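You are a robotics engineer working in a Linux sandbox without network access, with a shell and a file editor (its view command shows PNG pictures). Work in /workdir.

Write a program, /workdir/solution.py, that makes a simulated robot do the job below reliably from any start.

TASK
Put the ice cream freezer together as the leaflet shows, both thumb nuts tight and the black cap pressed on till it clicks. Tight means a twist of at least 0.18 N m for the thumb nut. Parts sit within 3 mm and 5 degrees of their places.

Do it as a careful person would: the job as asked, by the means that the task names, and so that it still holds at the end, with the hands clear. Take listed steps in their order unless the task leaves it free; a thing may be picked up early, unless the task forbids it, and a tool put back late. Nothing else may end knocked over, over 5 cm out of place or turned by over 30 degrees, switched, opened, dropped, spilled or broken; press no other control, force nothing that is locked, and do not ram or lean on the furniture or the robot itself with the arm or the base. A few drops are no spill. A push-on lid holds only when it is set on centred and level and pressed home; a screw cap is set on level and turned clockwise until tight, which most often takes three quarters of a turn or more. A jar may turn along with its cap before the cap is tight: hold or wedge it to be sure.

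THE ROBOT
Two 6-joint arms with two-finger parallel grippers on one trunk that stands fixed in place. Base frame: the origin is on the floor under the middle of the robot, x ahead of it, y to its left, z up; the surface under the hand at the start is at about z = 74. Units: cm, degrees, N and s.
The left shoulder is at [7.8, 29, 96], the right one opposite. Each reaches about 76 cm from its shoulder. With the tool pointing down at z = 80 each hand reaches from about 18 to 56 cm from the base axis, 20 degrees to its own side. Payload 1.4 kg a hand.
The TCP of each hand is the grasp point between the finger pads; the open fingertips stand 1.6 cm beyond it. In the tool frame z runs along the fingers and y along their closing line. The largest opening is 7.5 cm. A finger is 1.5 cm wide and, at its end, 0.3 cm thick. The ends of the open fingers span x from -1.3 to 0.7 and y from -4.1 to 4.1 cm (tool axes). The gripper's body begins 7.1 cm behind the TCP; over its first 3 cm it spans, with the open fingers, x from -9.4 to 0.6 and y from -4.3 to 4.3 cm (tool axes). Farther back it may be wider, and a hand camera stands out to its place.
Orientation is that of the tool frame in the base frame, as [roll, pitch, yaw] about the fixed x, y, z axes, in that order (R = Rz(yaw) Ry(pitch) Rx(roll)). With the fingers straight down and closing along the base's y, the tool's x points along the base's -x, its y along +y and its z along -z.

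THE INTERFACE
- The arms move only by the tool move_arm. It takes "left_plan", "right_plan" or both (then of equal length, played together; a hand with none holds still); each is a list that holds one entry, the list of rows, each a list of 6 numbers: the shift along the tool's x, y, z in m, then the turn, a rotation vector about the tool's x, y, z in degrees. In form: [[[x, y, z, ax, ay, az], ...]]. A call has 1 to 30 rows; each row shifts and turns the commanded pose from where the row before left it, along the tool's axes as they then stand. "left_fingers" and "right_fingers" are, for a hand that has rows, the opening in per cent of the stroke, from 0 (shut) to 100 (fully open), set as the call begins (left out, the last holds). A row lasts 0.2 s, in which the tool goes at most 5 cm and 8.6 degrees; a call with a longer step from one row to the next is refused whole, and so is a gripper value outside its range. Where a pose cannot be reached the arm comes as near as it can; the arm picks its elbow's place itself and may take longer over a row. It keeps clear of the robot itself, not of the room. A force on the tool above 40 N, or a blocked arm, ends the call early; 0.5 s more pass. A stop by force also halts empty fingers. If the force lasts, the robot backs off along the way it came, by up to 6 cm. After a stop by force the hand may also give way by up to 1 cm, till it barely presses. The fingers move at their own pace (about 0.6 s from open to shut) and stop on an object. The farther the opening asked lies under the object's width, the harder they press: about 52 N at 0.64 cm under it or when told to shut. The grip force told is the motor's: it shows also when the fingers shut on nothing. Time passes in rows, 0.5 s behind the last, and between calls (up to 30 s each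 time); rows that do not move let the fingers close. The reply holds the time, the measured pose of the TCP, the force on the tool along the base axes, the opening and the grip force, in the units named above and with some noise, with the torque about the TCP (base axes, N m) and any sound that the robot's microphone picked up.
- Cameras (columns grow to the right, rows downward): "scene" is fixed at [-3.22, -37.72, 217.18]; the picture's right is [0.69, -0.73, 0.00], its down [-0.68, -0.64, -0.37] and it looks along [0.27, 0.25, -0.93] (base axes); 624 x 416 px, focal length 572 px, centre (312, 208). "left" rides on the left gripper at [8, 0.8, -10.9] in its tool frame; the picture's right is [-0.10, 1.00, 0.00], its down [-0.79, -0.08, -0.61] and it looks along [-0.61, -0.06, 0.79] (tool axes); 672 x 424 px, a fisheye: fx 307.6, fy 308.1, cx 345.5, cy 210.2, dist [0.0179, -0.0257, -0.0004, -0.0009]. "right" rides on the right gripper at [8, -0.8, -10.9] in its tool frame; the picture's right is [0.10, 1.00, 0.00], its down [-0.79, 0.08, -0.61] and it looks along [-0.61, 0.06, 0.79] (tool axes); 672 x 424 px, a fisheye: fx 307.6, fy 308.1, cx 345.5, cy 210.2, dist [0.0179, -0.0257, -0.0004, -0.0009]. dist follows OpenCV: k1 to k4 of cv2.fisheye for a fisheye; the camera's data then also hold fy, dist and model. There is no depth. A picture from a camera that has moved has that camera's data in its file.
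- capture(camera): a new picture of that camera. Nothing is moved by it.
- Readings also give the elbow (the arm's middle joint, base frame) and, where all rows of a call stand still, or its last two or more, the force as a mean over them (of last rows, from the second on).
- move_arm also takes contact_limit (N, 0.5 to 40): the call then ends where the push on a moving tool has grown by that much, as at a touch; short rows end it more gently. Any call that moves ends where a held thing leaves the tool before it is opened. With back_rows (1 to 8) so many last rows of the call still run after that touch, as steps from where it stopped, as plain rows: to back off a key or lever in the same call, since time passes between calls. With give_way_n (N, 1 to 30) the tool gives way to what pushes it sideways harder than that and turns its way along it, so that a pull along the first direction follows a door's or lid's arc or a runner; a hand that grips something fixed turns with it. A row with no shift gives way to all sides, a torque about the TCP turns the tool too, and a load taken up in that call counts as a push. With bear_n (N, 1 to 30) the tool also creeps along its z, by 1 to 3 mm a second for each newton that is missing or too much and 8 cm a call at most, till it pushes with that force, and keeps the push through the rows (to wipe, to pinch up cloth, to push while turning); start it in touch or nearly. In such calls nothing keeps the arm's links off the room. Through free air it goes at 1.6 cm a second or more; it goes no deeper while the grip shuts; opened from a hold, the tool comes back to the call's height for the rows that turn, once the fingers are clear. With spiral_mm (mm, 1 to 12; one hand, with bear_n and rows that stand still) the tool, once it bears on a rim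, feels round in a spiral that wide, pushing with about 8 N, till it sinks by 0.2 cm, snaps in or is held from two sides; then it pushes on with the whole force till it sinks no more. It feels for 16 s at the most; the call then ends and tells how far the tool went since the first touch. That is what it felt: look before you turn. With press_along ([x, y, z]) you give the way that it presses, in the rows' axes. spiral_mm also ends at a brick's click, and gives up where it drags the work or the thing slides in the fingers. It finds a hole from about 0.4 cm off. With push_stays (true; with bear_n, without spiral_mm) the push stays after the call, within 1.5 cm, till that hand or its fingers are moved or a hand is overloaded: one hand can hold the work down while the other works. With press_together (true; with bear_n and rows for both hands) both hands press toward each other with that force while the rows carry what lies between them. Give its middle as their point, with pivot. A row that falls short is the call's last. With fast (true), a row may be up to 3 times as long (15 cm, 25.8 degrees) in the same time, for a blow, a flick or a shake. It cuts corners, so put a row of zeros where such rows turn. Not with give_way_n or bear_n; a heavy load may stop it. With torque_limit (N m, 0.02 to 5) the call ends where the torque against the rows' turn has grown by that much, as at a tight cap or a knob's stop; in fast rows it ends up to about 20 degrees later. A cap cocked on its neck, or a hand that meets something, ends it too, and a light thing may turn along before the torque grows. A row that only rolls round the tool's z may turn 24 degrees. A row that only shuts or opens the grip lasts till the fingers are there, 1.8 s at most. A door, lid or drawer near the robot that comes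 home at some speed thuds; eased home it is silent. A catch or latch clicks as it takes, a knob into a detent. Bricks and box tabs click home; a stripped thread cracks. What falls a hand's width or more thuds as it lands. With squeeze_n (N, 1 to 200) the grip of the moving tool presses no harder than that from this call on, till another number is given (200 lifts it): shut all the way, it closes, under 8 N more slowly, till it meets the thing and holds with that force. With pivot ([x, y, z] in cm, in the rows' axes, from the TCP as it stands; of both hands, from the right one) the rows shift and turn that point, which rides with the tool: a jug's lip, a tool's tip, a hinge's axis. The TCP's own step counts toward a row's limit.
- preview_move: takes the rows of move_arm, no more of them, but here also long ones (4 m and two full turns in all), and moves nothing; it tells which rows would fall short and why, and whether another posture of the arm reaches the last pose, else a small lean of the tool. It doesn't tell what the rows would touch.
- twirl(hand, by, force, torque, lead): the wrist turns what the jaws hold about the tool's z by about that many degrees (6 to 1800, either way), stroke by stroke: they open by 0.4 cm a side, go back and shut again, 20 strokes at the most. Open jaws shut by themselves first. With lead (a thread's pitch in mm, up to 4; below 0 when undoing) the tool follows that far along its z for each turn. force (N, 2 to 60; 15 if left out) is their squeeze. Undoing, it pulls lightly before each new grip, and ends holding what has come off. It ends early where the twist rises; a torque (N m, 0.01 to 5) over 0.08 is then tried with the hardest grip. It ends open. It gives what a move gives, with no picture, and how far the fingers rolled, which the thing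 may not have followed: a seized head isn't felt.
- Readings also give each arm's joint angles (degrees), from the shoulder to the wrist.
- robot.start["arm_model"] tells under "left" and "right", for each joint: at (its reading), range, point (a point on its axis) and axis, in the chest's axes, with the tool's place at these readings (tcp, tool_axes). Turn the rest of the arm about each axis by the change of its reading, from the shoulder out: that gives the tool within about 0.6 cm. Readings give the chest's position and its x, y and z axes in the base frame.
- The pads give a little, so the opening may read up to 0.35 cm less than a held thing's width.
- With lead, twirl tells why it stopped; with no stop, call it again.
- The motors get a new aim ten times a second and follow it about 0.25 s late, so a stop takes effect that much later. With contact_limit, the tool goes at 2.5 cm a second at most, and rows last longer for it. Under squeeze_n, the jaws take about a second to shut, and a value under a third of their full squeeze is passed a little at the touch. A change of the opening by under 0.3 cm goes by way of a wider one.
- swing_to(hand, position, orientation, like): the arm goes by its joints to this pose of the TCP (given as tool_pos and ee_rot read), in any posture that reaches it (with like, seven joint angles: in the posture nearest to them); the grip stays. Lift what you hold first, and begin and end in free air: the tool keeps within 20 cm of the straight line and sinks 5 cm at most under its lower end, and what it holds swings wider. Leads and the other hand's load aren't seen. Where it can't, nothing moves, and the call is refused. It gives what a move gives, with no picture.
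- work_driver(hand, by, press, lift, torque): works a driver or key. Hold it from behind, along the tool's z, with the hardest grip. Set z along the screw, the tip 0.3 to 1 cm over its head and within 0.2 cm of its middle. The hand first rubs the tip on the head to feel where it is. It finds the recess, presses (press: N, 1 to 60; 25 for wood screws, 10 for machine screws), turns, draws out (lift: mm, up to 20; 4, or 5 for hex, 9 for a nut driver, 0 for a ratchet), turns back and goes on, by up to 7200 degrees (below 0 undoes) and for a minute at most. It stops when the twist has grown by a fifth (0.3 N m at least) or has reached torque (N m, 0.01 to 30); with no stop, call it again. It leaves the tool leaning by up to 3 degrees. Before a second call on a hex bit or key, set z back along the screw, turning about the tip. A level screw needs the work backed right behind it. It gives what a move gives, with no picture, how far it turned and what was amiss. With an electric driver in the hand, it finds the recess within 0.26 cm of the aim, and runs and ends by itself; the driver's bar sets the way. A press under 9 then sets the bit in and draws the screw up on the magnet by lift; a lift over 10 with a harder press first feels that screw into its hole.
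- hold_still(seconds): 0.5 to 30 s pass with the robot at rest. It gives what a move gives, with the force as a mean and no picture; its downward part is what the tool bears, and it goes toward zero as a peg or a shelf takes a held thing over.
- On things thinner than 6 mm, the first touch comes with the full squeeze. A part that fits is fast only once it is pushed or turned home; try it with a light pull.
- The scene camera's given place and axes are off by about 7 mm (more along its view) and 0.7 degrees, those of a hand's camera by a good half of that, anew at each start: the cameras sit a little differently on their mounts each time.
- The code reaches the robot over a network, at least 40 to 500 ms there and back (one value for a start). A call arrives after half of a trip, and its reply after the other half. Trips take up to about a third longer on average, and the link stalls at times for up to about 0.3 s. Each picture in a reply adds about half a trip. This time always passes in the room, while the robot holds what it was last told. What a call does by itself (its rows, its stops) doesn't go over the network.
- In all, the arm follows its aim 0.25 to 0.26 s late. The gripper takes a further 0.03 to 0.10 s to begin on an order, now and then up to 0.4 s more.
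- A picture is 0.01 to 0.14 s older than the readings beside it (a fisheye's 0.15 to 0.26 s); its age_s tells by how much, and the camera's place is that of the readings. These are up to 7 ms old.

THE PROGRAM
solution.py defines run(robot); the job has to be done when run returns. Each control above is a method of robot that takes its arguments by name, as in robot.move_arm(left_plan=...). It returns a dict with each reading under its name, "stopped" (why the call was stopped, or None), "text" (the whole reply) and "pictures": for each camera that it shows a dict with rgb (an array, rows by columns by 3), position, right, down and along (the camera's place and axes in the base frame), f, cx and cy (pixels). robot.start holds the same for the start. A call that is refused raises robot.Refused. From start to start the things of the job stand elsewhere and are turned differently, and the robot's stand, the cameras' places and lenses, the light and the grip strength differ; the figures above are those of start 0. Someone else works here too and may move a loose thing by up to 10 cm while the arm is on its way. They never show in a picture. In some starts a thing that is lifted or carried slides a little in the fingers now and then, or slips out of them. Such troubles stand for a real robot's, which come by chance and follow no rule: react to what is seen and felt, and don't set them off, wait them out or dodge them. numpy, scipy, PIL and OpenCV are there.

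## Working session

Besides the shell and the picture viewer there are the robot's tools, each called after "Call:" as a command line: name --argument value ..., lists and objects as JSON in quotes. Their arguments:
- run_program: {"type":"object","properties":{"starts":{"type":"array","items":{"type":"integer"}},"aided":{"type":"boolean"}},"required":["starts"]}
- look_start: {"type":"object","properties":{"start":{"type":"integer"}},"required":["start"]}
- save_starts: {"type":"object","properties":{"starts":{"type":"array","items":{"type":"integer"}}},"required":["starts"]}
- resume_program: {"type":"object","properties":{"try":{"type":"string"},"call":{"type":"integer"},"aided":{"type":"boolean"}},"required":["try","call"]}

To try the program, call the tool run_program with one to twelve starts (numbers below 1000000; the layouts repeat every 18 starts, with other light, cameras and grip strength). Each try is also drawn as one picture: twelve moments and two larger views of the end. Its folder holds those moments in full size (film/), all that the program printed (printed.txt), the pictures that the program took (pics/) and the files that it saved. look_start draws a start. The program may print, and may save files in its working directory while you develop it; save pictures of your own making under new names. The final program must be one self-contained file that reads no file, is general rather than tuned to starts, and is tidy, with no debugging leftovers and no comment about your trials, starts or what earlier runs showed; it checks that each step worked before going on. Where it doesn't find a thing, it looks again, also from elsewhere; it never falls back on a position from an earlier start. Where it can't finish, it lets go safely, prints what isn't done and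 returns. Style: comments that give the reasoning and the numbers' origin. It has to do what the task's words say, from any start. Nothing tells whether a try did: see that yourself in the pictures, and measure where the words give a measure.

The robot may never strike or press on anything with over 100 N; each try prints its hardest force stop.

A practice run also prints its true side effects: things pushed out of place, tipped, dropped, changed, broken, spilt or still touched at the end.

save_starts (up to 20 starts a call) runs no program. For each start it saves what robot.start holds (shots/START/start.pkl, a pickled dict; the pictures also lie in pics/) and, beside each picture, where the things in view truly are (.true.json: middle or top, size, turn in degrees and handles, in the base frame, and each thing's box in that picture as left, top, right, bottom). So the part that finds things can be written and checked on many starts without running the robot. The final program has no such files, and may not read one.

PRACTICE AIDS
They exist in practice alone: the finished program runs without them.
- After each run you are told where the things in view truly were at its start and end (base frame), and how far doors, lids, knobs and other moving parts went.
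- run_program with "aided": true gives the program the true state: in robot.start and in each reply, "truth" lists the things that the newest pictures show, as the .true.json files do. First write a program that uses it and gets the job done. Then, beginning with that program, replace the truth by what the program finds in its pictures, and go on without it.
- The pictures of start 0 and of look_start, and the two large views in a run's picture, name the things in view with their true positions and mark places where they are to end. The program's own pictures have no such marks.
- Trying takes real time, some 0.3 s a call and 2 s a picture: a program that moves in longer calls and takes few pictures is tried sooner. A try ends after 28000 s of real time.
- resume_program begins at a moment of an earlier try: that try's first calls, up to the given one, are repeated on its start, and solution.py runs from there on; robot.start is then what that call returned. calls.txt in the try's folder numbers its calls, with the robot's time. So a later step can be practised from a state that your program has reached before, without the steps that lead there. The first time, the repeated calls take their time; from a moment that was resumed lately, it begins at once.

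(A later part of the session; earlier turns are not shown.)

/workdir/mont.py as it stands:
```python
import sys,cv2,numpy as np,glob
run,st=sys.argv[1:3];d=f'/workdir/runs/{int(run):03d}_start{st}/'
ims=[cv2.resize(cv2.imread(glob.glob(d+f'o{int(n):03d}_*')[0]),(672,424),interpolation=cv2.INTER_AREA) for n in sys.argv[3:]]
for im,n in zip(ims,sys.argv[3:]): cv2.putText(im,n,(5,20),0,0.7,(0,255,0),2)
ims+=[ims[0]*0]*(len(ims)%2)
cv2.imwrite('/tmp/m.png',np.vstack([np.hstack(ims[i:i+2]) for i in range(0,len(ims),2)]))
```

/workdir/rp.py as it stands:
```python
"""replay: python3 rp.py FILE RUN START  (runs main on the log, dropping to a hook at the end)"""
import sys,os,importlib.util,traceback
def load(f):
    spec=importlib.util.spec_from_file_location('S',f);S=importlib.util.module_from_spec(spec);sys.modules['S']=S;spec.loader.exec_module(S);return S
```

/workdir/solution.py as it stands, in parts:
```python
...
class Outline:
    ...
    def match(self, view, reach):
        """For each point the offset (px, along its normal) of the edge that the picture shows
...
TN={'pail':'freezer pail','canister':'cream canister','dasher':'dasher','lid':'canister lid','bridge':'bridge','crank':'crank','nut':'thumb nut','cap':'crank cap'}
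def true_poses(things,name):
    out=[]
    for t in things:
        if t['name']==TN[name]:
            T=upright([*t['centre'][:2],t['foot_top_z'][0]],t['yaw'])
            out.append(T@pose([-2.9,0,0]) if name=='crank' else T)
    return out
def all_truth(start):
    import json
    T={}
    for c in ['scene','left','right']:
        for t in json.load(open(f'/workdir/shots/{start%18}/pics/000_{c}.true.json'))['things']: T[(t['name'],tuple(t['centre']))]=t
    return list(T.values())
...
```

```bash
cd /workdir && cat src/vis.py
```

```text
def lathe(profile, sides=24, phase=0.0, at=(0, 0, 0)):
    """A turned piece. profile: (radius, height, material of the band that starts here), going
    out along the bottom, up the outside and in along the top."""
    ring = np.array([heading(phase + 360 * i / sides) for i in range(sides)])
    points = np.vstack([r * ring + h * Z for r, h, _ in profile]) + at
    faces, paints = [], []
    for j, (r, _, paint) in enumerate(profile[:-1]):
        for i in range(sides):
            a, b = j * sides + i, j * sides + (i + 1) % sides
            for face, wide in (((a, b, b + sides), r), ((a, b + sides, a + sides), profile[j + 1][0])):
                if wide > 0:
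                    faces.append(face)
                    paints.append(paint)
    return points, np.array(faces), paints


def solid(points, paint):
    """The convex piece round these points."""
    points = np.asarray(points, float)
    hull = ConvexHull(points)
    faces = hull.simplices
    a, b, c = points[faces].transpose(1, 0, 2)
    inward = np.sum(np.cross(b - a, c - a) * hull.equations[:, :3], axis=1) < 0
    faces[inward] = faces[inward, ::-1]
    return points, faces, [paint] * len(faces)


def loft(sections, paint):
    """The piece that runs through these cross-sections, of which the first and the last are convex."""
    points, n = np.vstack(sections), len(sections[0])
    last = len(points) - n
    faces = [face for i in range(1, n - 1) for face in ((0, i + 1, i), (last, last + i, last + i + 1))]
    for j, i in product(range(0, last, n), range(n)):
        a, b, c, d = j + i, j + (i + 1) % n, j + n + (i + 1) % n, j + n + i
        hollow = np.cross(points[b] - points[a], points[c] - points[a]) @ (points[d] - points[a]) > 0
        faces += [(a, b, d), (b, c, d)] if hollow else [(a, b, c), (a, c, d)]
    return points, np.array(faces), [paint] * len(faces)


def block(xs, ys, zs, paint):
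    return solid([(x, y, z) for x in xs for y in ys for z in zs], paint)


def placed(piece, T):
    return apply(T, piece[0]), piece[1], piece[2]


class Mesh:
    """A thing's surface as triangles, with the edges that a picture can show."""

    def __init__(self, *pieces):
        starts = np.cumsum([0] + [len(p[0]) for p in pieces])
        self.points = np.vstack([p[0] for p in pieces])
        self.faces = np.vstack([p[1] + s for p, s in zip(pieces, starts)])
        self.paints = np.array([paint for p in pieces for paint in p[2]])
        self.middle = (self.points.min(axis=0) + self.points.max(axis=0)) / 2
        self.half = self.points.max(axis=0) - self.middle
        self.radius = np.linalg.norm(self.points - self.middle, axis=1).max()
        a, b, c = self.points[self.faces].transpose(1, 0, 2)
        self.normals = unit(np.cross(b - a, c - a))
        owner = {(f[i], f[(i + 1) % 3]): n for n, f in enumerate(self.faces.tolist()) for i in range(3)}
        edges = np.array([(u, v, n, owner.get((v, u), n)) for (u, v), n in owner.items() if u < v or (v, u) not in owner])
        bend = np.sum(self.normals[edges[:, 2]] * self.normals[edges[:, 3]], axis=1)
        border = self.paints[edges[:, 2]] != self.paints[edges[:, 3]]
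        keep = (bend < 0.9995) | border
        self.ends, self.sides = edges[keep, :2], edges[keep, 2:]
        # Bends under 35 degrees are shaded smoothly and show only as outlines.
        self.border, self.crease = border[keep], bend[keep] < 0.82

    def dots(self, spacing):
        """Points all over the surface, about spacing apart."""
        found = []
        for corners in self.points[self.faces]:
            n = int(np.linalg.norm(corners - np.roll(corners, 1, axis=0), axis=1).max() / spacing * 1.3) + 1
            i, j = np.triu_indices(n + 1)
            found.append(np.c_[i, j - i, n - j] / n @ corners)
        found = np.vstack([self.points, *found])
        return found[np.unique(np.round(found / spacing), axis=0, return_index=True)[1]]

    @cached_property
    def tree(self):
        return cKDTree(self.dots(0.3))

    @cached_property
    def spots(self):
        """Some points spread evenly over the surface, and the material and the normal at each."""
        a, b, c = self.points[self.faces].transpose(1, 0, 2)
        areas = np.cumsum(np.linalg.norm(np.cross(b - a, c - a), axis=1))
        faces = np.searchsorted(areas, np.linspace(0, areas[-1], 162)[1:-1])
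        shares = np.random.default_rng(0).dirichlet([1, 1, 1], len(faces))
        return np.einsum('ni,nij->nj', shares, self.points[self.faces[faces]]), self.paints[faces], self.normals[faces]

    @cached_property
    def cloud(self):
        return self.dots(0.9)


class View:
    """A picture with its lens. Points are given in the camera's axes (right, down, along)."""

    def __init__(self, picture):
        self.rgb = picture['rgb']
        self.size = np.array(self.rgb.shape[1::-1])
        axes = np.array([picture['right'], picture['down'], picture['along']]).T
        self.pose = pose(picture['position'], Rotation.from_matrix(axes).as_matrix())
        self.focal = np.array([picture['f'], picture.get('fy', picture['f'])])
        self.centre = np.array([picture['cx'], picture['cy']])
        self.bend = picture.get('dist')
        self.maps = {}
        self.tone = cv2.GaussianBlur(self.rgb.astype(np.float32), (0, 0), 0.7)
        self.free = np.ones(self.rgb.shape[:2], np.uint8)
        if self.bend is not None:
            v, u = np.indices(self.free.shape)
            self.free[np.hypot(u - self.centre[0], v - self.centre[1]) > 328] = 0  # the fisheye's black corners

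    def spread(self, angle):
        return angle * (1 + sum(k * angle ** (2 * i + 2) for i, k in enumerate(self.bend)))

    def project(self, P):
        if self.bend is None:
            return P[..., :2] / np.maximum(P[..., 2:], 1e-3) * self.focal + self.centre
        r = np.maximum(np.linalg.norm(P[..., :2], axis=-1, keepdims=True), 1e-9)
        return P[..., :2] / r * self.spread(np.minimum(np.arctan2(r, P[..., 2:]), 1.45)) * self.focal + self.centre

    def rays(self, pixels):
        u = (np.asarray(pixels, float) - self.centre) / self.focal
        if self.bend is None:
            return unit(np.concatenate([u, np.ones_like(u[..., :1])], axis=-1))
        r = np.maximum(np.linalg.norm(u, axis=-1, keepdims=True), 1e-9)
        angles = np.linspace(0, 1.45, 300)
        angle = np.interp(r, self.spread(angles), angles)
        return np.concatenate([u / r * np.sin(angle), np.cos(angle)], axis=-1)

    def usable(self, pixels):
        u = np.round(pixels).astype(int)
        inside = np.all((u >= 2) & (u < self.size - 2), axis=-1)
        u = np.clip(u, 0, self.size - 1)
        return inside & (self.free[u[..., 1], u[..., 0]] > 0)


def sample(image, pixels):
    flat = pixels.reshape(len(pixels), -1, 2).astype(np.float32)
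    values = cv2.remap(image, flat[..., 0], flat[..., 1], cv2.INTER_LINEAR, borderMode=cv2.BORDER_REPLICATE)
    return values.reshape(pixels.shape[:-1] + image.shape[2:])


def first_hit(rays, bodies):
    """Distance along each ray from the camera to the nearest of the bodies (mesh, pose in the camera)."""
    depth = np.full(len(rays), np.inf)
    rays = rays.astype(np.float32)
    for mesh, T in bodies:
        a, b, c = apply(T, mesh.points)[mesh.faces].astype(np.float32).transpose(1, 0, 2)
        n = np.cross(b - a, c - a)
        height = np.sum(n * a, axis=1)
        a, b, c, n, height = (v[height < 0] for v in (a, b, c, n, height))
        inside = (rays @ np.cross(a, b).T <= 0) & (rays @ np.cross(b, c).T <= 0) & (rays @ np.cross(c, a).T <= 0)
        i, j = np.nonzero(inside)
        np.minimum.at(depth, i, height[j] / np.minimum(np.sum(rays[i] * n[j], axis=1), -1e-12))
    return depth


def shadow(view, mesh, T):
    """The pixels that a mesh at T (in the camera) covers."""
    corners = apply(T, mesh.points)[mesh.faces]
    corners = corners[(np.sum((mesh.normals @ T[:3, :3].T) * corners[:, 0], axis=1) < 0) & (corners[..., 2].max(axis=1) > 0)]
    shares = np.linspace(0, 0.8, 5)[:, None]  # a fisheye bends straight edges
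    rims = corners[:, :, None] * (1 - shares) + np.roll(corners, -1, axis=1)[:, :, None] * shares
    mask = np.zeros(view.rgb.shape[:2], np.uint8)
    for rim in np.round(view.project(rims.reshape(-1, 15, 3)) * 4).astype(np.int32):
        cv2.fillPoly(mask, [rim], 1, shift=2)
    return mask


class Outline:
    """Points along those edges of a mesh that a view shows, with the mesh at T in the camera."""

    def __init__(self, view, mesh, T, others=(), spacing=3.0):
        P = apply(T, mesh.points)
        facing = np.sum((mesh.normals @ T[:3, :3].T) * P[mesh.faces[:, 0]], axis=1) < 0
        one, two = facing[mesh.sides].T
        shown = np.nonzero((one != two) | ((one | two) & (mesh.border | mesh.crease)))[0]
        a, b = view.project(P[mesh.ends[shown].T])
        length = np.minimum(np.linalg.norm(b - a, axis=1), 400) + 1e-6
        run = np.cumsum(length)
        marks = np.arange(spacing / 2, run[-1], spacing)
        k = np.searchsorted(run, marks)
        share, edge = ((run[k] - marks) / length[k])[:, None], shown[k]
        u, v = mesh.ends[edge].T
        Q = P[u] * share + P[v] * (1 - share)
        pixels = view.project(Q)
        along = unit(view.project(Q + 0.01 * unit(P[v] - P[u])) - pixels)
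        distance = np.linalg.norm(Q, axis=1) - 0.12
        whole = np.nonzero(first_hit(unit(Q), [(mesh, T)]) > distance)[0]
        keep = whole[view.usable(pixels[whole]) & (first_hit(unit(Q[whole]), others) > distance[whole])]
        self.share = len(keep) / max(1, len(whole))  # of the outline, neither hidden nor out of the picture
        self.points = (mesh.points[u] * share + mesh.points[v] * (1 - share))[keep]
        self.pixels, self.normals = pixels[keep], along[keep] @ [[0, 1], [-1, 0]]
        self.strong = ((one != two) | mesh.border)[edge[keep]]

    def match(self, view, reach):
        """For each point the offset (px, along its normal) of the edge that the picture shows
        within reach, and a weight that is 0 where it shows none."""
        if not len(self.pixels):
            return np.zeros(0), np.zeros(0)
        steps = np.arange(-reach - 1.5, reach + 1.51, 0.5)
        across = self.pixels[:, None] + steps[None, :, None] * self.normals[:, None]
        along = self.normals[:, None] @ [[0, 1], [-1, 0]]
        tone = sum(sample(view.tone, across + s * along) for s in (-1.2, 0, 1.2)) / 3
        slope = np.linalg.norm(tone[:, 2:] - tone[:, :-2], axis=2) * view.usable(across[:, 1:-1])
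        left, mid, right, steps = slope[:, :-2], slope[:, 1:-1], slope[:, 2:], steps[2:-2]
        contrast = mid / (tone[:, 2:-2].mean(axis=2) + 25)
        merit = (mid >= left) * (mid > right) * (left > 0) * (right > 0) * np.sqrt(np.minimum(contrast, 0.25)) * np.exp(-(steps / reach) ** 2)
        i, j = np.arange(len(merit)), merit.argmax(axis=1)
        left, mid, right = left[i, j], mid[i, j], right[i, j]
        offset = steps[j] + 0.25 * np.clip((left - right) / np.minimum(left + right - 2 * mid, -1e-6), -1, 1)
        # The picture's gamma shifts an edge toward its darker side: by 0.3 px at full contrast.
        before, at, after = (sample(view.tone, self.pixels + self.normals * (offset[:, None] + s)).mean(axis=1) for s in (-1.5, 0, 1.5))
        offset += 0.3 * np.clip((after - before) / (at + 25), -1, 1)
        return offset, (merit[i, j] > 0) * np.clip((contrast[i, j] - 0.02) / 0.08, 0, 1)


def edge_maps(view, spread):
    """For eight directions, how clearly an edge across that direction lies within spread px."""
    if spread not in view.maps:
        gx, gy = (cv2.Sobel(view.tone, cv2.CV_32F, a, 1 - a, scale=0.125) for a in (1, 0))
        xx, xy, yy = ((a * b).sum(axis=2) for a, b in ((gx, gx), (gx, gy), (gy, gy)))
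        contrast = np.sqrt(xx + yy) / (view.tone.mean(axis=2) + 25)
        ridge = contrast > 0.9 * cv2.blur(contrast, (5, 5)) + 0.008  # soft shadows have no ridge
        strength = np.clip((contrast - 0.02) / 0.08, 0, 1) * ridge * view.free
        angle = np.arctan2(2 * xy, xx - yy)
        disc = cv2.getStructuringElement(cv2.MORPH_ELLIPSE, (2 * spread + 1,) * 2)
        maps = [strength * np.clip(3.5 * np.cos(angle - k * np.pi / 4) - 2.4, 0, 1) for k in range(8)]
        view.maps[spread] = np.array([cv2.GaussianBlur(cv2.dilate(m.astype(np.float32), disc), (0, 0), 0.4 + 0.6 * spread) for m in maps])
    return view.maps[spread]


def edge_scores(view, pixels, normals, spread):
    """How well each set of outline points (last axes: point, xy) lies on the picture's edges."""
    kind = np.round(np.arctan2(normals[..., 1], normals[..., 0]) * 8 / np.pi).astype(int) % 8
    at = np.clip(np.round(pixels).astype(int), 0, view.size - 1)
    return edge_maps(view, spread)[kind, at[..., 1], at[..., 0]].mean(axis=-1)


def best_start(view, T, outline, S):
    """Tries the outline at every shift in the picture that the covariance S allows, and with each of
    the two likeliest changes of its shape. Gives the best as a motion, and the px still in doubt."""
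    some = slice(None, None, 1 + len(outline.pixels) // 150)
    root = np.linalg.cholesky(S)
    rates = pixel_rates(view, T, outline)[some] @ root
    mean = rates.mean(axis=0)
    sway = mean @ mean.T + 0.3 * np.eye(2)
    to_shift = mean.T @ np.linalg.inv(sway)
    still = np.eye(6) - to_shift @ mean
    sizes, ways = np.linalg.svd((rates @ still).reshape(-1, 6) / np.sqrt(len(rates)), full_matrices=False)[1:]
    blur = np.sqrt(np.trace(sway))
    if blur < 1.6 and sizes[0] < 1:
        return np.zeros(6), 0
    spread = 1 if blur < 5 else 2
    reach = np.minimum(3 * np.sqrt(np.diag(sway)) + 1, 80) // spread
    shifts = spread * np.stack(np.meshgrid(*(np.arange(-r, r + 1) for r in reach)), axis=-1).reshape(-1, 2)
    steps = [np.linspace(-2.4, 2.4, 2 * min(n, 4) + 1) if n else [0] for n in (0.8 * sizes[:2]).astype(int)]
    best = (-np.inf, None)
    for a in steps[0]:
        for b in steps[1]:
            change = still @ (a * ways[0] + b * ways[1])
            pixels = view.project(apply(T @ nudge(root @ change), outline.points[some]))
            motions = change + shifts @ to_shift.T
            scores = edge_scores(view, pixels + shifts[:, None], outline.normals[some], spread) - 0.008 * np.sum(motions**2, axis=1)
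            if scores.max() > best[0]:
                best = scores.max(), motions[scores.argmax()]
    return root @ best[1], np.linalg.norm(np.r_[np.minimum(sizes[:2], 1.5), sizes[2:]]) + spread / 2


def pixel_rates(view, T, outline):
    """How far each point of the outline moves in the picture per unit of a small motion of its mesh."""
    moved = [view.project(apply(T @ nudge(1e-4 * m), outline.points)) for m in np.eye(6)]
    return np.stack([(m - outline.pixels) / 1e-4 for m in moved], axis=-1)


class Fit:
    """Lays a mesh on a picture's edges, starting from the pose T (in the camera) whose error has
    the covariance S. Gives the motion from T, its information, and how well the picture agrees."""

    def __init__(self, view, mesh, T, S, others=(), rims_only=False):
        self.motion, self.information, self.support, self.surprise, self.count = np.zeros(6), np.zeros((6, 6)), 0.0, 0.0, 0
        self.outline = outline = Outline(view, mesh, T, others)
        self.share = outline.share
        if len(outline.pixels) < 10:
            return
        self.count = len(outline.pixels)
        self.motion, rest = best_start(view, T, outline, S)
        reaches = [r for r in (9, 7, 5, 4) if r < 2.5 * rest + 1] + [3, 2, 2]
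        prior = np.linalg.inv(S)
        for reach in reaches:
            now = T @ nudge(self.motion)
            self.outline = outline = Outline(view, mesh, now, others)
            self.count, self.share = len(outline.pixels), outline.share
            if self.count < 10:
                return
            offset, clear = outline.match(view, reach)
            A = np.einsum('ni,nij->nj', outline.normals, pixel_rates(view, now, outline))
            # An edge is found to about 0.3 px, but neighbours share their errors (shading, bevels,
            # the model's own), so that a long outline is worth no more than some 25 points.
            scale = max(0.6, reach / 3.5)
            worth = clear * np.where(outline.strong, 1, 0.5 * (not rims_only)) / (1 + self.count / 25) / (0.5 * scale) ** 2
            step = np.zeros(6)
            for _ in range(5):
                weight = worth / (1 + ((offset - A @ step) / scale) ** 2)
                self.information = A.T @ (A * weight[:, None])
                step = np.linalg.solve(self.information + prior, A.T @ (weight * offset) - prior @ self.motion)
            self.motion = motion_of(nudge(self.motion) @ nudge(step))
        self.agrees = np.minimum(2 * clear, 1) * (np.abs(offset - A @ step) < 1.1)
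        self.support = np.average(self.agrees, weights=np.where(outline.strong, 1, 1e-3 if rims_only else 0.3))
        self.surprise = np.sqrt(self.motion @ prior @ self.motion)
```

```bash
cd /workdir && cat src/search.py src/find.py
```

```text
# Colours against the table's, as bounds on log(red / green), log(blue / green) and log(brightness).
PAINTS = {
    'red': ((0.38, 3), (-0.45, 0.5), (-2.4, 0)), 'green': ((-2, -0.17), (-0.6, 0.05), (-2.6, 0)),
    'brass': ((0.05, 0.42), (-1.6, -0.4), (-1.8, 0.2)), 'wood': ((0.08, 0.45), (-0.6, -0.1), (-1.7, 0.1)),
    'black': ((-0.14, 0.14), (-0.12, 0.22), (-3, -0.8)), 'iron': ((-0.1, 0.1), (-0.08, 0.2), (-1.7, -0.4)),
    'tin': ((-0.12, 0.08), (0.035, 0.35), (-1.8, 0.6)), 'table': ((-0.07, 0.06), (-0.07, 0.16), (-0.8, 0.8))}
REACH = np.stack(np.meshgrid(np.arange(17, 80), np.arange(-52, 72), TABLE), axis=-1)[:, :, 0]  # the table within the arms' reach, by cm


def colour_features(view):
    L = np.log(view.tone + 6)
    return np.dstack([L[..., 0] - L[..., 1], L[..., 2] - L[..., 1], L.mean(axis=2)])


def table_colour(view):
    """The median over the table's middle, which is mostly bare."""
    pixels = view.project(apply(inv(view.camera.pose()), REACH[17:-17, 6:-20].reshape(-1, 3)))
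    return np.median(sample(colour_features(view), pixels[view.usable(pixels)]), axis=0)


def paint_map(view, paint):
    """How well each pixel has that colour, from 0 to 1."""
    if paint not in view.maps:
        low, high = np.array(PAINTS[paint], np.float32).T
        f = colour_features(view) - view.table
        inside = np.minimum(f - low, high - f) / np.float32([0.05, 0.05, 0.2])
        view.maps[paint] = np.clip(0.5 + inside.min(axis=2), 0, 1).astype(np.float32) * view.free
    return view.maps[paint]


def sightings(view, kind, rests, known, near, radius):
    """Where the picture may show a part of this kind lying in one of the rests, as (score, pose). Wherever
    its colour shows, the part is tried at every shift and yaw, and scored by how well its outline lies on
    edges and its faces have their colours. known: bodies in the camera that are accounted for."""
    mesh, C, found = kind.mesh, inv(view.camera.pose()), []
    key = paint_map(view, kind.paint).copy()
    for body in known:
        key[cv2.dilate(shadow(view, *body), np.ones((3, 3), np.uint8)) > 0] = 0
    tile = int(1.5 + 0.8 * mesh.radius)
    count = int(np.ceil(tile / np.clip(mesh.radius / 12, 0.25, 0.8)))
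    step = tile / count
    shifts = np.stack(np.meshgrid(*[(np.arange(count) - (count - 1) / 2) * step] * 2, 0), axis=-1).reshape(-1, 3)
    spots, materials, normals = mesh.spots
    fine, places = cv2.resize(REACH, None, fx=3, fy=3), REACH[::tile, ::tile]
    pixels = view.project(apply(C, fine))
    bare, shown = (cv2.GaussianBlur(np.float32(m * view.usable(pixels)), (0, 0), 9 + 2 * mesh.radius)[1::3 * tile, 1::3 * tile]
                   for m in (sample(paint_map(view, 'table'), pixels), 1))
    likely_places = (bare > 0.25 * shown) & (np.linalg.norm((places - near)[..., :2], axis=-1) < radius)
    for rest in rests:
        # Polished tin mirrors the table, and shows a colour of its own only where it faces up.
        paints = np.where((materials == 'mirror') & (normals @ rest[2, :3] > 0.5), 'tin', materials)
        # The colour's share round each place, seen at the height where the part has it.
        height = apply(rest, spots[paints == kind.paint])[:, 2].mean() - TABLE
        pixels = view.project(apply(C, fine + Z * height))
        share = cv2.GaussianBlur(sample(key, pixels) * view.usable(pixels), (0, 0), 1.4 * mesh.radius)
        share = cv2.dilate(share, np.ones((3 * tile, 3 * tile)))[1::3 * tile, 1::3 * tile]
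        for place in places[likely_places & (share > 0.05)]:
            spread = int(np.clip(round(0.55 * step * view.focal[0] / np.linalg.norm(apply(C, place))), 1, 4))
            moves, best = (shifts @ C[:3, :3].T)[:, None], (0.2, None)
            for yaw in kind.yaws(rest, 1.8 * step):
                T = upright([*place[:2], 0], yaw) @ rest
                skin = apply(C @ T, spots)
                shown = first_hit(unit(skin), [(mesh, C @ T), *known]) > np.linalg.norm(skin, axis=1) - 0.05
                shown &= view.usable(view.project(skin)) & np.isin(paints, list(PAINTS))
                if np.sum(shown & (paints == kind.paint)) < 4:
                    continue
                colours = np.hstack([sample(key if paint == kind.paint else paint_map(view, paint), view.project(skin[shown & (paints == paint)] + moves))
                                     for paint in set(paints[shown])]).mean(axis=1)
                likely = np.nonzero(colours > 0.35)[0]
                outline = len(likely) and Outline(view, mesh, C @ T, known, spacing=max(2.5, 1.8 * spread))
                if outline and outline.strong.sum() >= 8:
                    pixels = view.project(apply(C @ T, outline.points[outline.strong]) + moves[likely])
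                    scores = edge_scores(view, pixels, outline.normals[outline.strong], spread) * np.sqrt(colours[likely])
                    if scores.max() > best[0]:
                        best = scores.max(), shifted(T, shifts[likely[scores.argmax()]])
            if best[1] is not None:
                found.append(best)
    apart = []
    for score, T in sorted(found, key=lambda f: -f[0]):
        if all(gap(T, U)[0] > 0.6 * mesh.radius or abs(T[2, 2] - U[2, 2]) > 0.5 for _, U in apart):
            apart.append((score, T))
    return apart[:4]


def ends_agree(view, T, others):
    """Whether the view shows the canister this way round (T: in the camera), from -1 to 1. Its ends
    have the same outline, but the mouth shows the tin's colour while the bottom mirrors the table."""
    vote = 0
    for height, outward in ((0, -1), (11.2, 1)):
        ring = apply(T, [2 * heading(yaw) + Z * height for yaw in range(0, 360, 20)])
        pixels = view.project(ring)
        shown = (unit(ring) @ T[:3, 2] * outward < -0.2) & view.usable(pixels) & (first_hit(unit(ring), others) > np.linalg.norm(ring, axis=1))
        vote += outward * np.mean(shown * (2 * sample(paint_map(view, 'tin'), pixels) - 1))
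    return vote
STANDING = doubt((2, 2, 0.02), (0.15, 0.15, 10))
FALLEN = doubt((2, 2, 0.1), (4, 4, 10))
LEANING = doubt((2, 2, 0.6), (8, 8, 10))
SEATED = doubt((0.2, 0.2, 0.6), (4, 4, 10))


class Finder:
    """Finds parts on the table. The leaflet's drawings and the walls can pass for a part in one picture,
    so a part counts as found only when pictures from two different places agree on it; from three,
    if it lies beyond this x, toward the leaflet."""

    def __init__(self, rig, beyond=np.inf):
        self.rig, self.beyond, self.views, self.leads, self.hunches = rig, beyond, [], {}, []

    def add(self, view):
        """Takes a view in; the parts already known tell where its camera is."""
        self.views.append(self.rig.kept(view))
        for part in self.rig.parts:
            if part.seen and part.holder is None:
                self.rig.sight(view, part)

    def find(self, part, fallen, radius, seats=()):
        """Tries the likeliest places on the table within radius of where the part last was, and these
        poses on the pail. fallen: whether it may lie otherwise than it was laid out."""
        rig, leads, last, rests = self.rig, [], part.pose(), part.kind.rests[:None if fallen else 1]
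        for view in self.views:
            C, key = inv(view.camera.pose()), (view, part.name, fallen, radius)
            if key not in self.leads:
                known = [(p.mesh, C @ p.pose()) for p in rig.parts if p.seen and p.holder is not part]
                self.leads[key] = [(score, C @ T) for score, T in sightings(view, part.kind, rests, known, last[:3, 3], radius)]
            leads += [(score, view, U) for score, T in self.leads[key] for U in twins(part, inv(C) @ T)]
        saved, best, done = rig.belief.saved(), (0, None), []
        for score, source, T in sorted(leads, key=lambda t: -t[0])[:16] + [(1, None, T) for T in seats]:
            if score < 0.6 * best[0] or any(gap(T, U)[0] < 1 and abs(T[2, 2] - U[2, 2]) < 0.5 for U in done):
                continue
            if source:
                self.lay(part, source, T, rests, last, fallen)
            else:
                part.put(rig.parts[0], inv(rig.parts[0].pose()) @ T, SEATED)
            merit = self.test(part, source)
            print('     try', part.name, f'{score:.2f}', source and self.views.index(source), p6(T), '->', f'{merit:.2f}', np.array(self.marks), self.extra)  # dev
            if merit > 0:
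                done.append(part.pose())
            if merit > best[0]:
                best = merit, rig.belief.saved()
            rig.belief.restore(saved)
        if best[1]:
            rig.belief.restore(best[1])
            part.seen = True

    def lay(self, part, source, T, rests, last, fallen):
        """Supposes the part where the source shows it. That camera may have been put right since, so
        the part is laid back on the table. If it fell, it may lean on a neighbour."""
        rest = min(rests, key=lambda R: np.linalg.norm(R[2, :3] - T[2, :3]) + 0.1 * abs(R[2, 3] - T[2, 3]))
        eye, middle = source.camera.pose()[:3, 3], apply(T, part.mesh.middle)
        middle = eye + (middle - eye) * (apply(rest, part.mesh.middle)[2] - eye[2]) / (middle[2] - eye[2])
        T, standing = upright([*middle[:2], 0], yaw_of(T @ inv(rest))) @ rest, abs(rest[2, 2]) > 0.9
        part.put(None, min(T @ part.kind.alike, key=lambda U: gap(U, last)[1]) if standing else T, np.zeros(6))
        others = [(p.mesh, p.pose()) for p in self.rig.parts if p.seen and p.holder is None]
        leaning = fallen and part.kind.gates and distances(apply(T, part.mesh.cloud), others, 1, floor=0).min() < 0.8
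        part.loosen(LEANING if leaning else STANDING if standing and not (fallen and part.name == 'bridge') else FALLEN, pose(middle))

    def test(self, part, source):
        """How well the views agree with the part as supposed, or 0."""
        supports, fits = {}, []
        self.marks, self.extra = [], ''  # dev
        for view in sorted(self.views[::-1], key=lambda v: v is not source):
            fit = self.rig.sight(view, part)
            self.marks.append(fit.support * (fit.share > 0.4))  # dev
            if view is source and not fit.good:
                return 0
            if fit.share > 0.4 and fit.count >= 12:
                supports[view.camera] = max(supports.get(view.camera, 0), fit.good * fit.support)
                fits += [fit] * bool(fit.good)
        agree = [(support, camera.pose()[:3, 3]) for camera, support in supports.items() if support > 0.7]
        taken = source and any(np.linalg.norm(p.middle() - part.middle()) < 0.8 * min(p.mesh.half.max(), part.mesh.half.max())
                               for p in self.rig.parts if p.seen and p.kind.grips and p.holder is None)
        if taken or len(agree) <= sum(support == 0 for support in supports.values()):
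            return 0
        groups = combinations(agree, 2 + (part.middle()[0] > self.beyond))
        merit = max((np.mean([support for support, _ in group]) for group in groups if pdist([eye for _, eye in group]).min() > 5), default=0)
        # Of a real part, over 80 per cent of the outline lies on edges; of a look-alike, under 70. But the
        # standing canister's wall mirrors the table and hardly shows against it.
        sure = merit > (0.7 if part.name == 'canister' and tilt_of(part.pose()) < 45 else 0.79)
        if sure and part.name == 'canister':
            sure = sum(ends_agree(view, inv(view.camera.pose()) @ part.pose(), self.rig.hiders(view, part)) for view in self.views) > 0.5
        if sure and part.name == 'pail':  # only its ears tell its yaw: they score 0.8 where they are, 0.4 at most elsewhere
            ears = np.hstack([fit.agrees[np.hypot(*fit.outline.points[:, :2].T) > 8.8] for fit in fits])
            self.extra = f'ears {len(ears)} {ears.mean():.2f}'  # dev
            sure = ears.mean() > 0.6
        if sure:
            return (merit + np.mean([support for support, _ in agree])) / 2
        self.hunches.append((max(support for support, _ in agree), part, part.middle()))
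        return 0


def twins(part, T):
    """T and the poses in which the part has much the same outline: the pail turned by any number of
    its 16 staves, and the lying canister end for end."""
    if part.name == 'pail':
        return [T @ upright((0, 0, 0), yaw) for yaw in np.arange(0, 180, 22.5)]
    return [T] + [turned(T, T[:3, 0] * 180, apply(T, part.mesh.middle))] * (part.name == 'canister' and bool(tilt_of(T) > 45))
```

```bash
cd /workdir && sed -n '1,/^PICK/p' runs/038_start32/dbg.txt | grep -a "lid\|survey" | cut -c1-200 | head -70; ls runs/038_start32/o0[0-4]*; grep -ac "survey [0-9]* missing \['" runs/03[5-8]*/dbg.txt | tr '\n' ' '
```

```text
     try lid 0.57 1 [54.17 56.17 74.    0.    0.    0.  ] -> 0.00 [0.55] 
     try lid 0.57 3 [54.5 56.5 74.   0.   0.   0. ] -> 0.00 [0.78 0.   0.68 0.77] 
     try lid 0.57 0 [54.5 56.5 74.   0.   0.   0. ] -> 0.00 [0.77 0.77 0.   0.69] 
     try lid 0.50 1 [ 24.5  -46.83  74.     0.     0.     0.  ] -> 0.00 [0.74 0.2  0.14 0.23] 
     try lid 0.49 0 [ 26.83 -50.17  74.     0.     0.     0.  ] -> 0.00 [0.53] 
     try lid 0.31 1 [ 21.5  -34.17  74.     0.     0.     0.  ] -> 0.00 [0.38] 
     try lid 0.30 0 [34.17 20.17 74.    0.    0.    0.  ] -> 0.00 [0.   0.09 0.14 0.02] 
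     try lid 0.30 0 [38.83 20.5  74.    0.    0.    0.  ] -> 0.00 [0.   0.08 0.11 0.02] 
     try lid 0.29 2 [78.5   9.83 74.    0.    0.    0.  ] -> 0.00 [0.43] 
     try lid 0.28 1 [72.5   6.83 74.    0.    0.    0.  ] -> 0.00 [0.] 
     try lid 0.27 3 [78.5   8.17 74.    0.    0.    0.  ] -> 0.00 [0.61 0.   0.39 0.61] 
     try lid 0.27 3 [78.17 34.17 74.    0.    0.    0.  ] -> 0.00 [0.58 0.31 0.   0.64] 
     try lid 0.25 3 [71.5  28.17 74.    0.    0.    0.  ] -> 0.00 [0.51] 
     try lid 0.24 2 [75.83 12.5  74.    0.    0.    0.  ] -> 0.00 [0.49] 
     try lid 0.23 2 [73.83 36.17 74.    0.    0.    0.  ] -> 0.00 [0.] 
     try lid 0.22 2 [78.5 36.5 74.   0.   0.   0. ] -> 0.00 [0.] 
  survey 0 missing ['crank', 'lid']
     try lid 0.63 4 [ 28.17 -48.17  74.     0.     0.     0.  ] -> 0.00 [0.   0.   0.08 0.08 0.01 0.14] 
     try lid 0.57 1 [54.31 56.27 74.03 -0.   -0.11 -0.15] -> 0.00 [0.55 0.   0.4  0.38 0.   0.38] 
     try lid 0.57 3 [54.63 56.61 74.06  0.03 -0.08 -0.09] -> 0.00 [0.74 0.   0.76 0.   0.67 0.75] 
     try lid 0.57 0 [54.63 56.61 74.06  0.03 -0.08 -0.09] -> 0.00 [0.75 0.   0.78 0.77 0.   0.67] 
     try lid 0.55 4 [54.5 56.5 74.   0.   0.   0. ] -> 0.00 [0.73 0.   0.75 0.   0.67 0.78] 
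     try lid 0.50 1 [ 24.38 -46.65  73.97  -0.    -0.11  -0.15] -> 0.00 [0.61 0.   0.   0.19 0.15 0.2 ] 
     try lid 0.49 0 [ 26.79 -50.01  73.97   0.03  -0.08  -0.09] -> 0.00 [0.54] 
     try lid 0.31 1 [ 21.41 -33.98  73.96  -0.    -0.11  -0.15] -> 0.00 [0.34] 
     try lid 0.30 0 [34.24 20.31 74.02  0.03 -0.08 -0.09] -> 0.00 [0.   0.   0.07 0.05 0.07 0.03] 
     try lid 0.30 0 [38.9  20.63 74.03  0.03 -0.08 -0.09] -> 0.00 [0.   0.   0.04 0.04 0.05 0.03] 
     try lid 0.29 2 [78.5   9.77 74.08 -0.11 -0.02 -0.15] -> 0.00 [0.62 0.41 0.44 0.42 0.48 0.45] 
     try lid 0.28 4 [78.5  34.83 74.    0.    0.    0.  ] -> 0.00 [0.58 0.24 0.62 0.32 0.   0.56] 
     try lid 0.28 1 [72.51  6.89 74.06 -0.   -0.11 -0.15] -> 0.00 [0.] 
     try lid 0.28 4 [78.83  8.17 74.    0.    0.    0.  ] -> 0.00 [0.56 0.33 0.53 0.   0.46 0.52] 
     try lid 0.27 3 [78.55  8.24 74.07  0.03 -0.08 -0.09] -> 0.00 [0.63 0.31 0.62 0.   0.38 0.65] 
     try lid 0.27 3 [78.26 34.24 74.08  0.03 -0.08 -0.09] -> 0.00 [0.58 0.27 0.54 0.37 0.   0.58] 
  survey 1 missing ['lid']
     try lid 0.63 4 [ 28.2  -48.17  73.95   0.02   0.     0.01] -> 0.00 [0.   0.   0.1  0.   0.1  0.08 0.01 0.12] 
     try lid 0.57 1 [54.31 56.26 74.03  0.01 -0.07 -0.13] -> 0.00 [0.53] 
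     try lid 0.57 3 [54.64 56.6  74.05  0.05 -0.08 -0.08] -> 0.00 [0.78 0.66 0.73 0.   0.79 0.   0.69 0.78] 
     try lid 0.57 0 [54.64 56.6  74.05  0.05 -0.08 -0.08] -> 0.00 [0.76 0.66 0.73 0.   0.75 0.76 0.   0.7 ] 
     try lid 0.56 6 [54.5 56.5 74.   0.   0.   0. ] -> 0.00 [0.74 0.67 0.   0.74 0.76 0.   0.69 0.78] 
     try lid 0.55 4 [54.52 56.5  73.99  0.02  0.    0.01] -> 0.00 [0.79 0.66 0.74 0.   0.77 0.   0.69 0.78] 
     try lid 0.55 7 [54.5 56.5 74.   0.   0.   0. ] -> 0.00 [0.66 0.74 0.   0.75 0.72 0.   0.7  0.76] 
     try lid 0.50 1 [ 24.41 -46.67  73.96   0.01  -0.07  -0.13] -> 0.00 [0.66 0.   0.18 0.   0.   0.17 0.11 0.2 ] 
     try lid 0.49 0 [ 26.83 -50.02  73.93   0.05  -0.08  -0.08] -> 0.00 [0.52] 
     try lid 0.31 7 [66.5  39.83 74.    0.    0.    0.  ] -> 0.00 [0.] 
     try lid 0.31 1 [ 21.44 -34.    73.96   0.01  -0.07  -0.13] -> 0.00 [0.36] 
     try lid 0.30 0 [34.26 20.3  73.99  0.05 -0.08 -0.08] -> 0.00 [0.   0.   0.09 0.   0.08 0.05 0.1  0.03] 
     try lid 0.30 0 [38.93 20.63 74.    0.05 -0.08 -0.08] -> 0.00 [0.   0.   0.05 0.   0.07 0.04 0.09 0.04] 
     try lid 0.30 6 [78.5  34.83 74.    0.    0.    0.  ] -> 0.00 [0.59 0.01 0.26 0.56 0.59 0.25 0.   0.58] 
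     try lid 0.29 2 [78.52  9.77 74.08 -0.11 -0.03 -0.16] -> 0.00 [0.58 0.   0.53 0.37 0.45 0.46 0.62 0.49] 
     try lid 0.28 4 [78.52 34.83 73.98  0.02  0.    0.01] -> 0.00 [0.6  0.01 0.63 0.25 0.6  0.32 0.   0.58] 
  survey 2 missing ['lid']
     try lid 0.63 4 [ 28.32 -48.22  73.91   0.07   0.06   0.13] -> 0.00 [0.   0.   0.09 0.   0.08 0.   0.09 0.07 0.   0.13] 
     try lid 0.58 8 [54.5 56.5 74.   0.   0.   0. ] -> 0.00 [0.75 0.68 0.67 0.74 0.   0.78 0.77 0.   0.68 0.77] 
     try lid 0.57 1 [54.19 56.27 74.05  0.05  0.02  0.  ] -> 0.00 [0.58 0.44 0.37 0.31 0.36 0.   0.39 0.38 0.   0.36] 
     try lid 0.57 3 [54.55 56.61 74.08  0.1  -0.02  0.04] -> 0.00 [0.75 0.68 0.78 0.67 0.72 0.   0.79 0.   0.7  0.77] 
     try lid 0.57 0 [54.55 56.61 74.08  0.1  -0.02  0.04] -> 0.00 [0.74 0.69 0.78 0.66 0.73 0.   0.79 0.77 0.   0.68] 
     try lid 0.56 6 [54.4  56.5  74.03  0.06  0.06  0.12] -> 0.00 [0.71 0.66 0.75 0.68 0.   0.74 0.75 0.   0.71 0.73] 
     try lid 0.55 4 [54.42 56.5  74.02  0.07  0.06  0.13] -> 0.00 [0.76 0.68 0.75 0.67 0.72 0.   0.76 0.   0.73 0.74] 
     try lid 0.55 7 [54.4  56.5  74.   -0.01  0.13  0.08] -> 0.00 [0.66 0.67 0.75 0.73 0.   0.75 0.76 0.   0.72 0.74] 
     try lid 0.55 9 [54.17 56.5  74.    0.    0.    0.  ] -> 0.00 [0.68 0.78 0.66 0.74 0.   0.77 0.75 0.   0.69 0.77] 
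     try lid 0.50 1 [ 24.53 -46.73  73.97   0.05   0.02   0.  ] -> 0.00 [0.7  0.   0.16 0.   0.17 0.   0.   0.18 0.12 0.18] 
     try lid 0.49 0 [ 26.95 -50.08  73.88   0.1   -0.02   0.04] -> 0.00 [0.52] 
     try lid 0.32 9 [22.83 -3.17 74.    0.    0.    0.  ] -> 0.00 [0.37] 
     try lid 0.31 7 [66.42 39.85 73.98 -0.01  0.13  0.08] -> 0.00 [0.] 
     try lid 0.31 1 [ 21.53 -34.07  73.98   0.05   0.02   0.  ] -> 0.00 [0.34] 
     try lid 0.30 0 [34.24 20.26 74.01  0.1  -0.02  0.04] -> 0.00 [0.   0.02 0.08 0.   0.08 0.   0.06 0.07 0.11 0.03] 
     try lid 0.30 0 [38.9  20.6  74.01  0.1  -0.02  0.04] -> 0.00 [0.   0.05 0.03 0.   0.04 0.   0.07 0.06 0.09 0.03] 
  survey 3 missing ['lid']
     try lid 0.63 4 [ 28.14 -48.2   73.87   0.09   0.05  -0.01] -> 0.00 [0.   0.   0.08 0.   0.1  0.   0.07 0.   0.07 0.08 0.01 0.12] 
     try lid 0.58 8 [54.56 56.46 73.98  0.01 -0.01 -0.13] -> 0.00 [0.79 0.   0.76 0.67 0.68 0.7  0.   0.76 0.76 0.   0.7  0.75] 
runs/038_start32/o003_scene.jpg
runs/038_start32/o006_right.jpg
runs/038_start32/o006_scene.jpg
runs/038_start32/o010_left.jpg
runs/038_start32/o010_scene.jpg
runs/038_start32/o013_left.jpg
runs/038_start32/o013_scene.jpg
runs/038_start32/o017_right.jpg
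runs/038_start32/o017_scene.jpg
runs/038_start32/o021_left.jpg
runs/038_start32/o021_scene.jpg
runs/038_start32/o024_left.jpg
runs/038_start32/o024_scene.jpg
runs/038_start32/o028_right.jpg
runs/038_start32/o028_scene.jpg
runs/038_start32/o031_right.jpg
runs/038_start32/o031_scene.jpg
runs/038_start32/o036_left.jpg
runs/038_start32/o036_scene.jpg
runs/038_start32/o038_left.jpg
runs/038_start32/o040_left.jpg
runs/038_start32/o042_left.jpg
runs/038_start32/o046_left.jpg
runs/038_start32/o048_left.jpg
runs/035_start12/dbg.txt:76 runs/035_start14/dbg.txt:33 runs/035_start19/dbg.txt:1 runs/035_start22/dbg.txt:1 runs/035_start28/dbg.txt:1 runs/035_start31/dbg.txt:1 runs/036_start12/dbg.txt:0 runs/036_start14/dbg.txt:33 runs/036_start19/dbg.txt:1 runs/036_start20/dbg.txt:1 runs/036_start21/dbg.txt:0 runs/036_start23/dbg.txt:1 runs/037_start14/dbg.txt:1 runs/037_start24/dbg.txt:0 runs/037_start25/dbg.txt:1 runs/037_start27/dbg.txt:2 runs/037_start30/dbg.txt:0 runs/037_start32/dbg.txt:9 runs/038_start27/dbg.txt:1 runs/038_start32/dbg.txt:9 runs/038_start34/dbg.txt:1 runs/038_start35/dbg.txt:1 runs/038_start36/dbg.txt:0 runs/038_start37/dbg.txt:0 
```

```bash
cd /workdir && cat > t66.py <<'E'
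import glob,re,numpy as np,os
os.environ['OMP_NUM_THREADS']='1'
from rp import load
S=load('solution.py');from S import *
rows=[]
for f in sorted(glob.glob('runs/03[5-8]*/dbg.txt')+glob.glob('runs/029*/dbg.txt')):
    st=int(f.split('start')[1].split('/')[0]);th=all_truth(st)
    for l in open(f,errors='ignore'):
        if l.startswith('PICK'): break
        m=re.match(r'\s+try (\w+) [\d.]+ \w+ \[(.*?)\] -> ([\d.]+) \[(.*?)\]',l)
        if not m: continue
        p=np.array(m[2].split(),float);marks=np.sort(np.array(m[4].split(),float))[::-1]
        d=min(np.linalg.norm(T[:2,3]-p[:2]) for T in true_poses(th,m[1]))
        rows.append((m[1],d,float(m[3]),marks,f[5:16],p))
for name in TN:
    R=[r for r in rows if r[0]==name]
    real=sorted({(r[4],r[2]) for r in R if r[1]<2.5 and r[2]>0},key=lambda x:x[1])
    print(name,'accepted merits (low)',[x[1] for x in real[:8]],'n',len(real))
    F=sorted([r for r in R if r[1]>4 and len(r[3])>=2],key=lambda r:-r[3][:3].mean())
    for r in F[:4]: print('    false',r[4],r[5][:2],r[3][:6],r[2])
E
python3 t66.py; python3 mont.py 38 32 10 13 21 36
```

```text
pail accepted merits (low) [0.82, 0.83, 0.83, 0.84, 0.85, 0.91, 0.91, 0.91] n 37
    false 029_start29 [47.25 25.39] [0.98 0.95 0.94 0.92] 0.96
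    false 035_start28 [38.61  8.89] [0.87 0.85 0.83 0.82] 0.85
    false 035_start19 [56.68 23.82] [0.84 0.8  0.77 0.  ] 0.8
    false 029_start26 [65.32 22.25] [0.97 0.67 0.67 0.67] 0.0
canister accepted merits (low) [0.81, 0.82, 0.82, 0.82, 0.82, 0.82, 0.83, 0.84] n 31
    false 037_start24 [28.31 41.15] [0.76 0.7  0.06 0.05] 0.0
    false 029_start29 [55.23 43.85] [0.7  0.63 0.03 0.  ] 0.0
    false 036_start23 [56.31 47.08] [0.67 0.58 0.01 0.  ] 0.0
    false 036_start23 [56.31 47.08] [0.62 0.57 0.01 0.  ] 0.0
dasher accepted merits (low) [0.81, 0.82, 0.82, 0.83, 0.84, 0.84, 0.85, 0.86] n 28
    false 037_start14 [36.67 -3.  ] [0.94 0.92 0.87 0.87] 0.9
    false 037_start14 [36.67 -3.67] [0.94 0.91 0.87 0.86] 0.9
    false 035_start14 [36.   -2.33] [0.94 0.91 0.85 0.85] 0.89
    false 036_start14 [36.   -2.33] [0.94 0.92 0.84 0.83] 0.88
lid accepted merits (low) [0.78, 0.79, 0.79, 0.8, 0.8, 0.8, 0.81, 0.81] n 29
    false 037_start32 [78.87  8.23] [0.69 0.65 0.62 0.36 0.31 0.  ] 0.0
    false 038_start32 [78.55  8.24] [0.65 0.63 0.62 0.38 0.31 0.  ] 0.0
    false 037_start32 [78.83  8.17] [0.66 0.62 0.6  0.42 0.26 0.  ] 0.0
    false 035_start22 [76.83  9.17] [0.66 0.59 0.59 0.51] 0.0
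bridge accepted merits (low) [0.8, 0.8, 0.81, 0.82, 0.87, 0.87, 0.87, 0.88] n 34
    false 029_start16 [49.31 -6.62] [0.96 0.86 0.83 0.  ] 0.9
    false 035_start31 [ 62.38 -27.38] [0.92 0.78 0.78 0.77 0.67 0.  ] 0.83
    false 035_start31 [ 61.62 -29.69] [0.79 0.79 0.65 0.  ] 0.0
    false 035_start31 [ 61.62 -29.69] [0.78 0.77 0.66 0.  ] 0.0
crank accepted merits (low) [0.89, 0.89, 0.9, 0.9, 0.9, 0.9, 0.9, 0.92] n 27
    false 035_start31 [ 52.41 -16.85] [0.98 0.97 0.96 0.89] 0.96
    false 036_start14 [ 77.42 -23.36] [0.96 0.79 0.73 0.  ] 0.85
    false 037_start14 [ 78.57 -24.89] [0.84 0.78 0.76 0.  ] 0.8
    false 035_start14 [ 77.42 -23.36] [0.86 0.75 0.74 0.  ] 0.79
nut accepted merits (low) [0.91, 0.92, 0.92, 0.92, 0.92, 0.93, 0.93, 0.93] n 60
cap accepted merits (low) [0.95, 0.95, 0.96, 0.96, 0.96, 0.96, 0.97, 0.97] n 30
```

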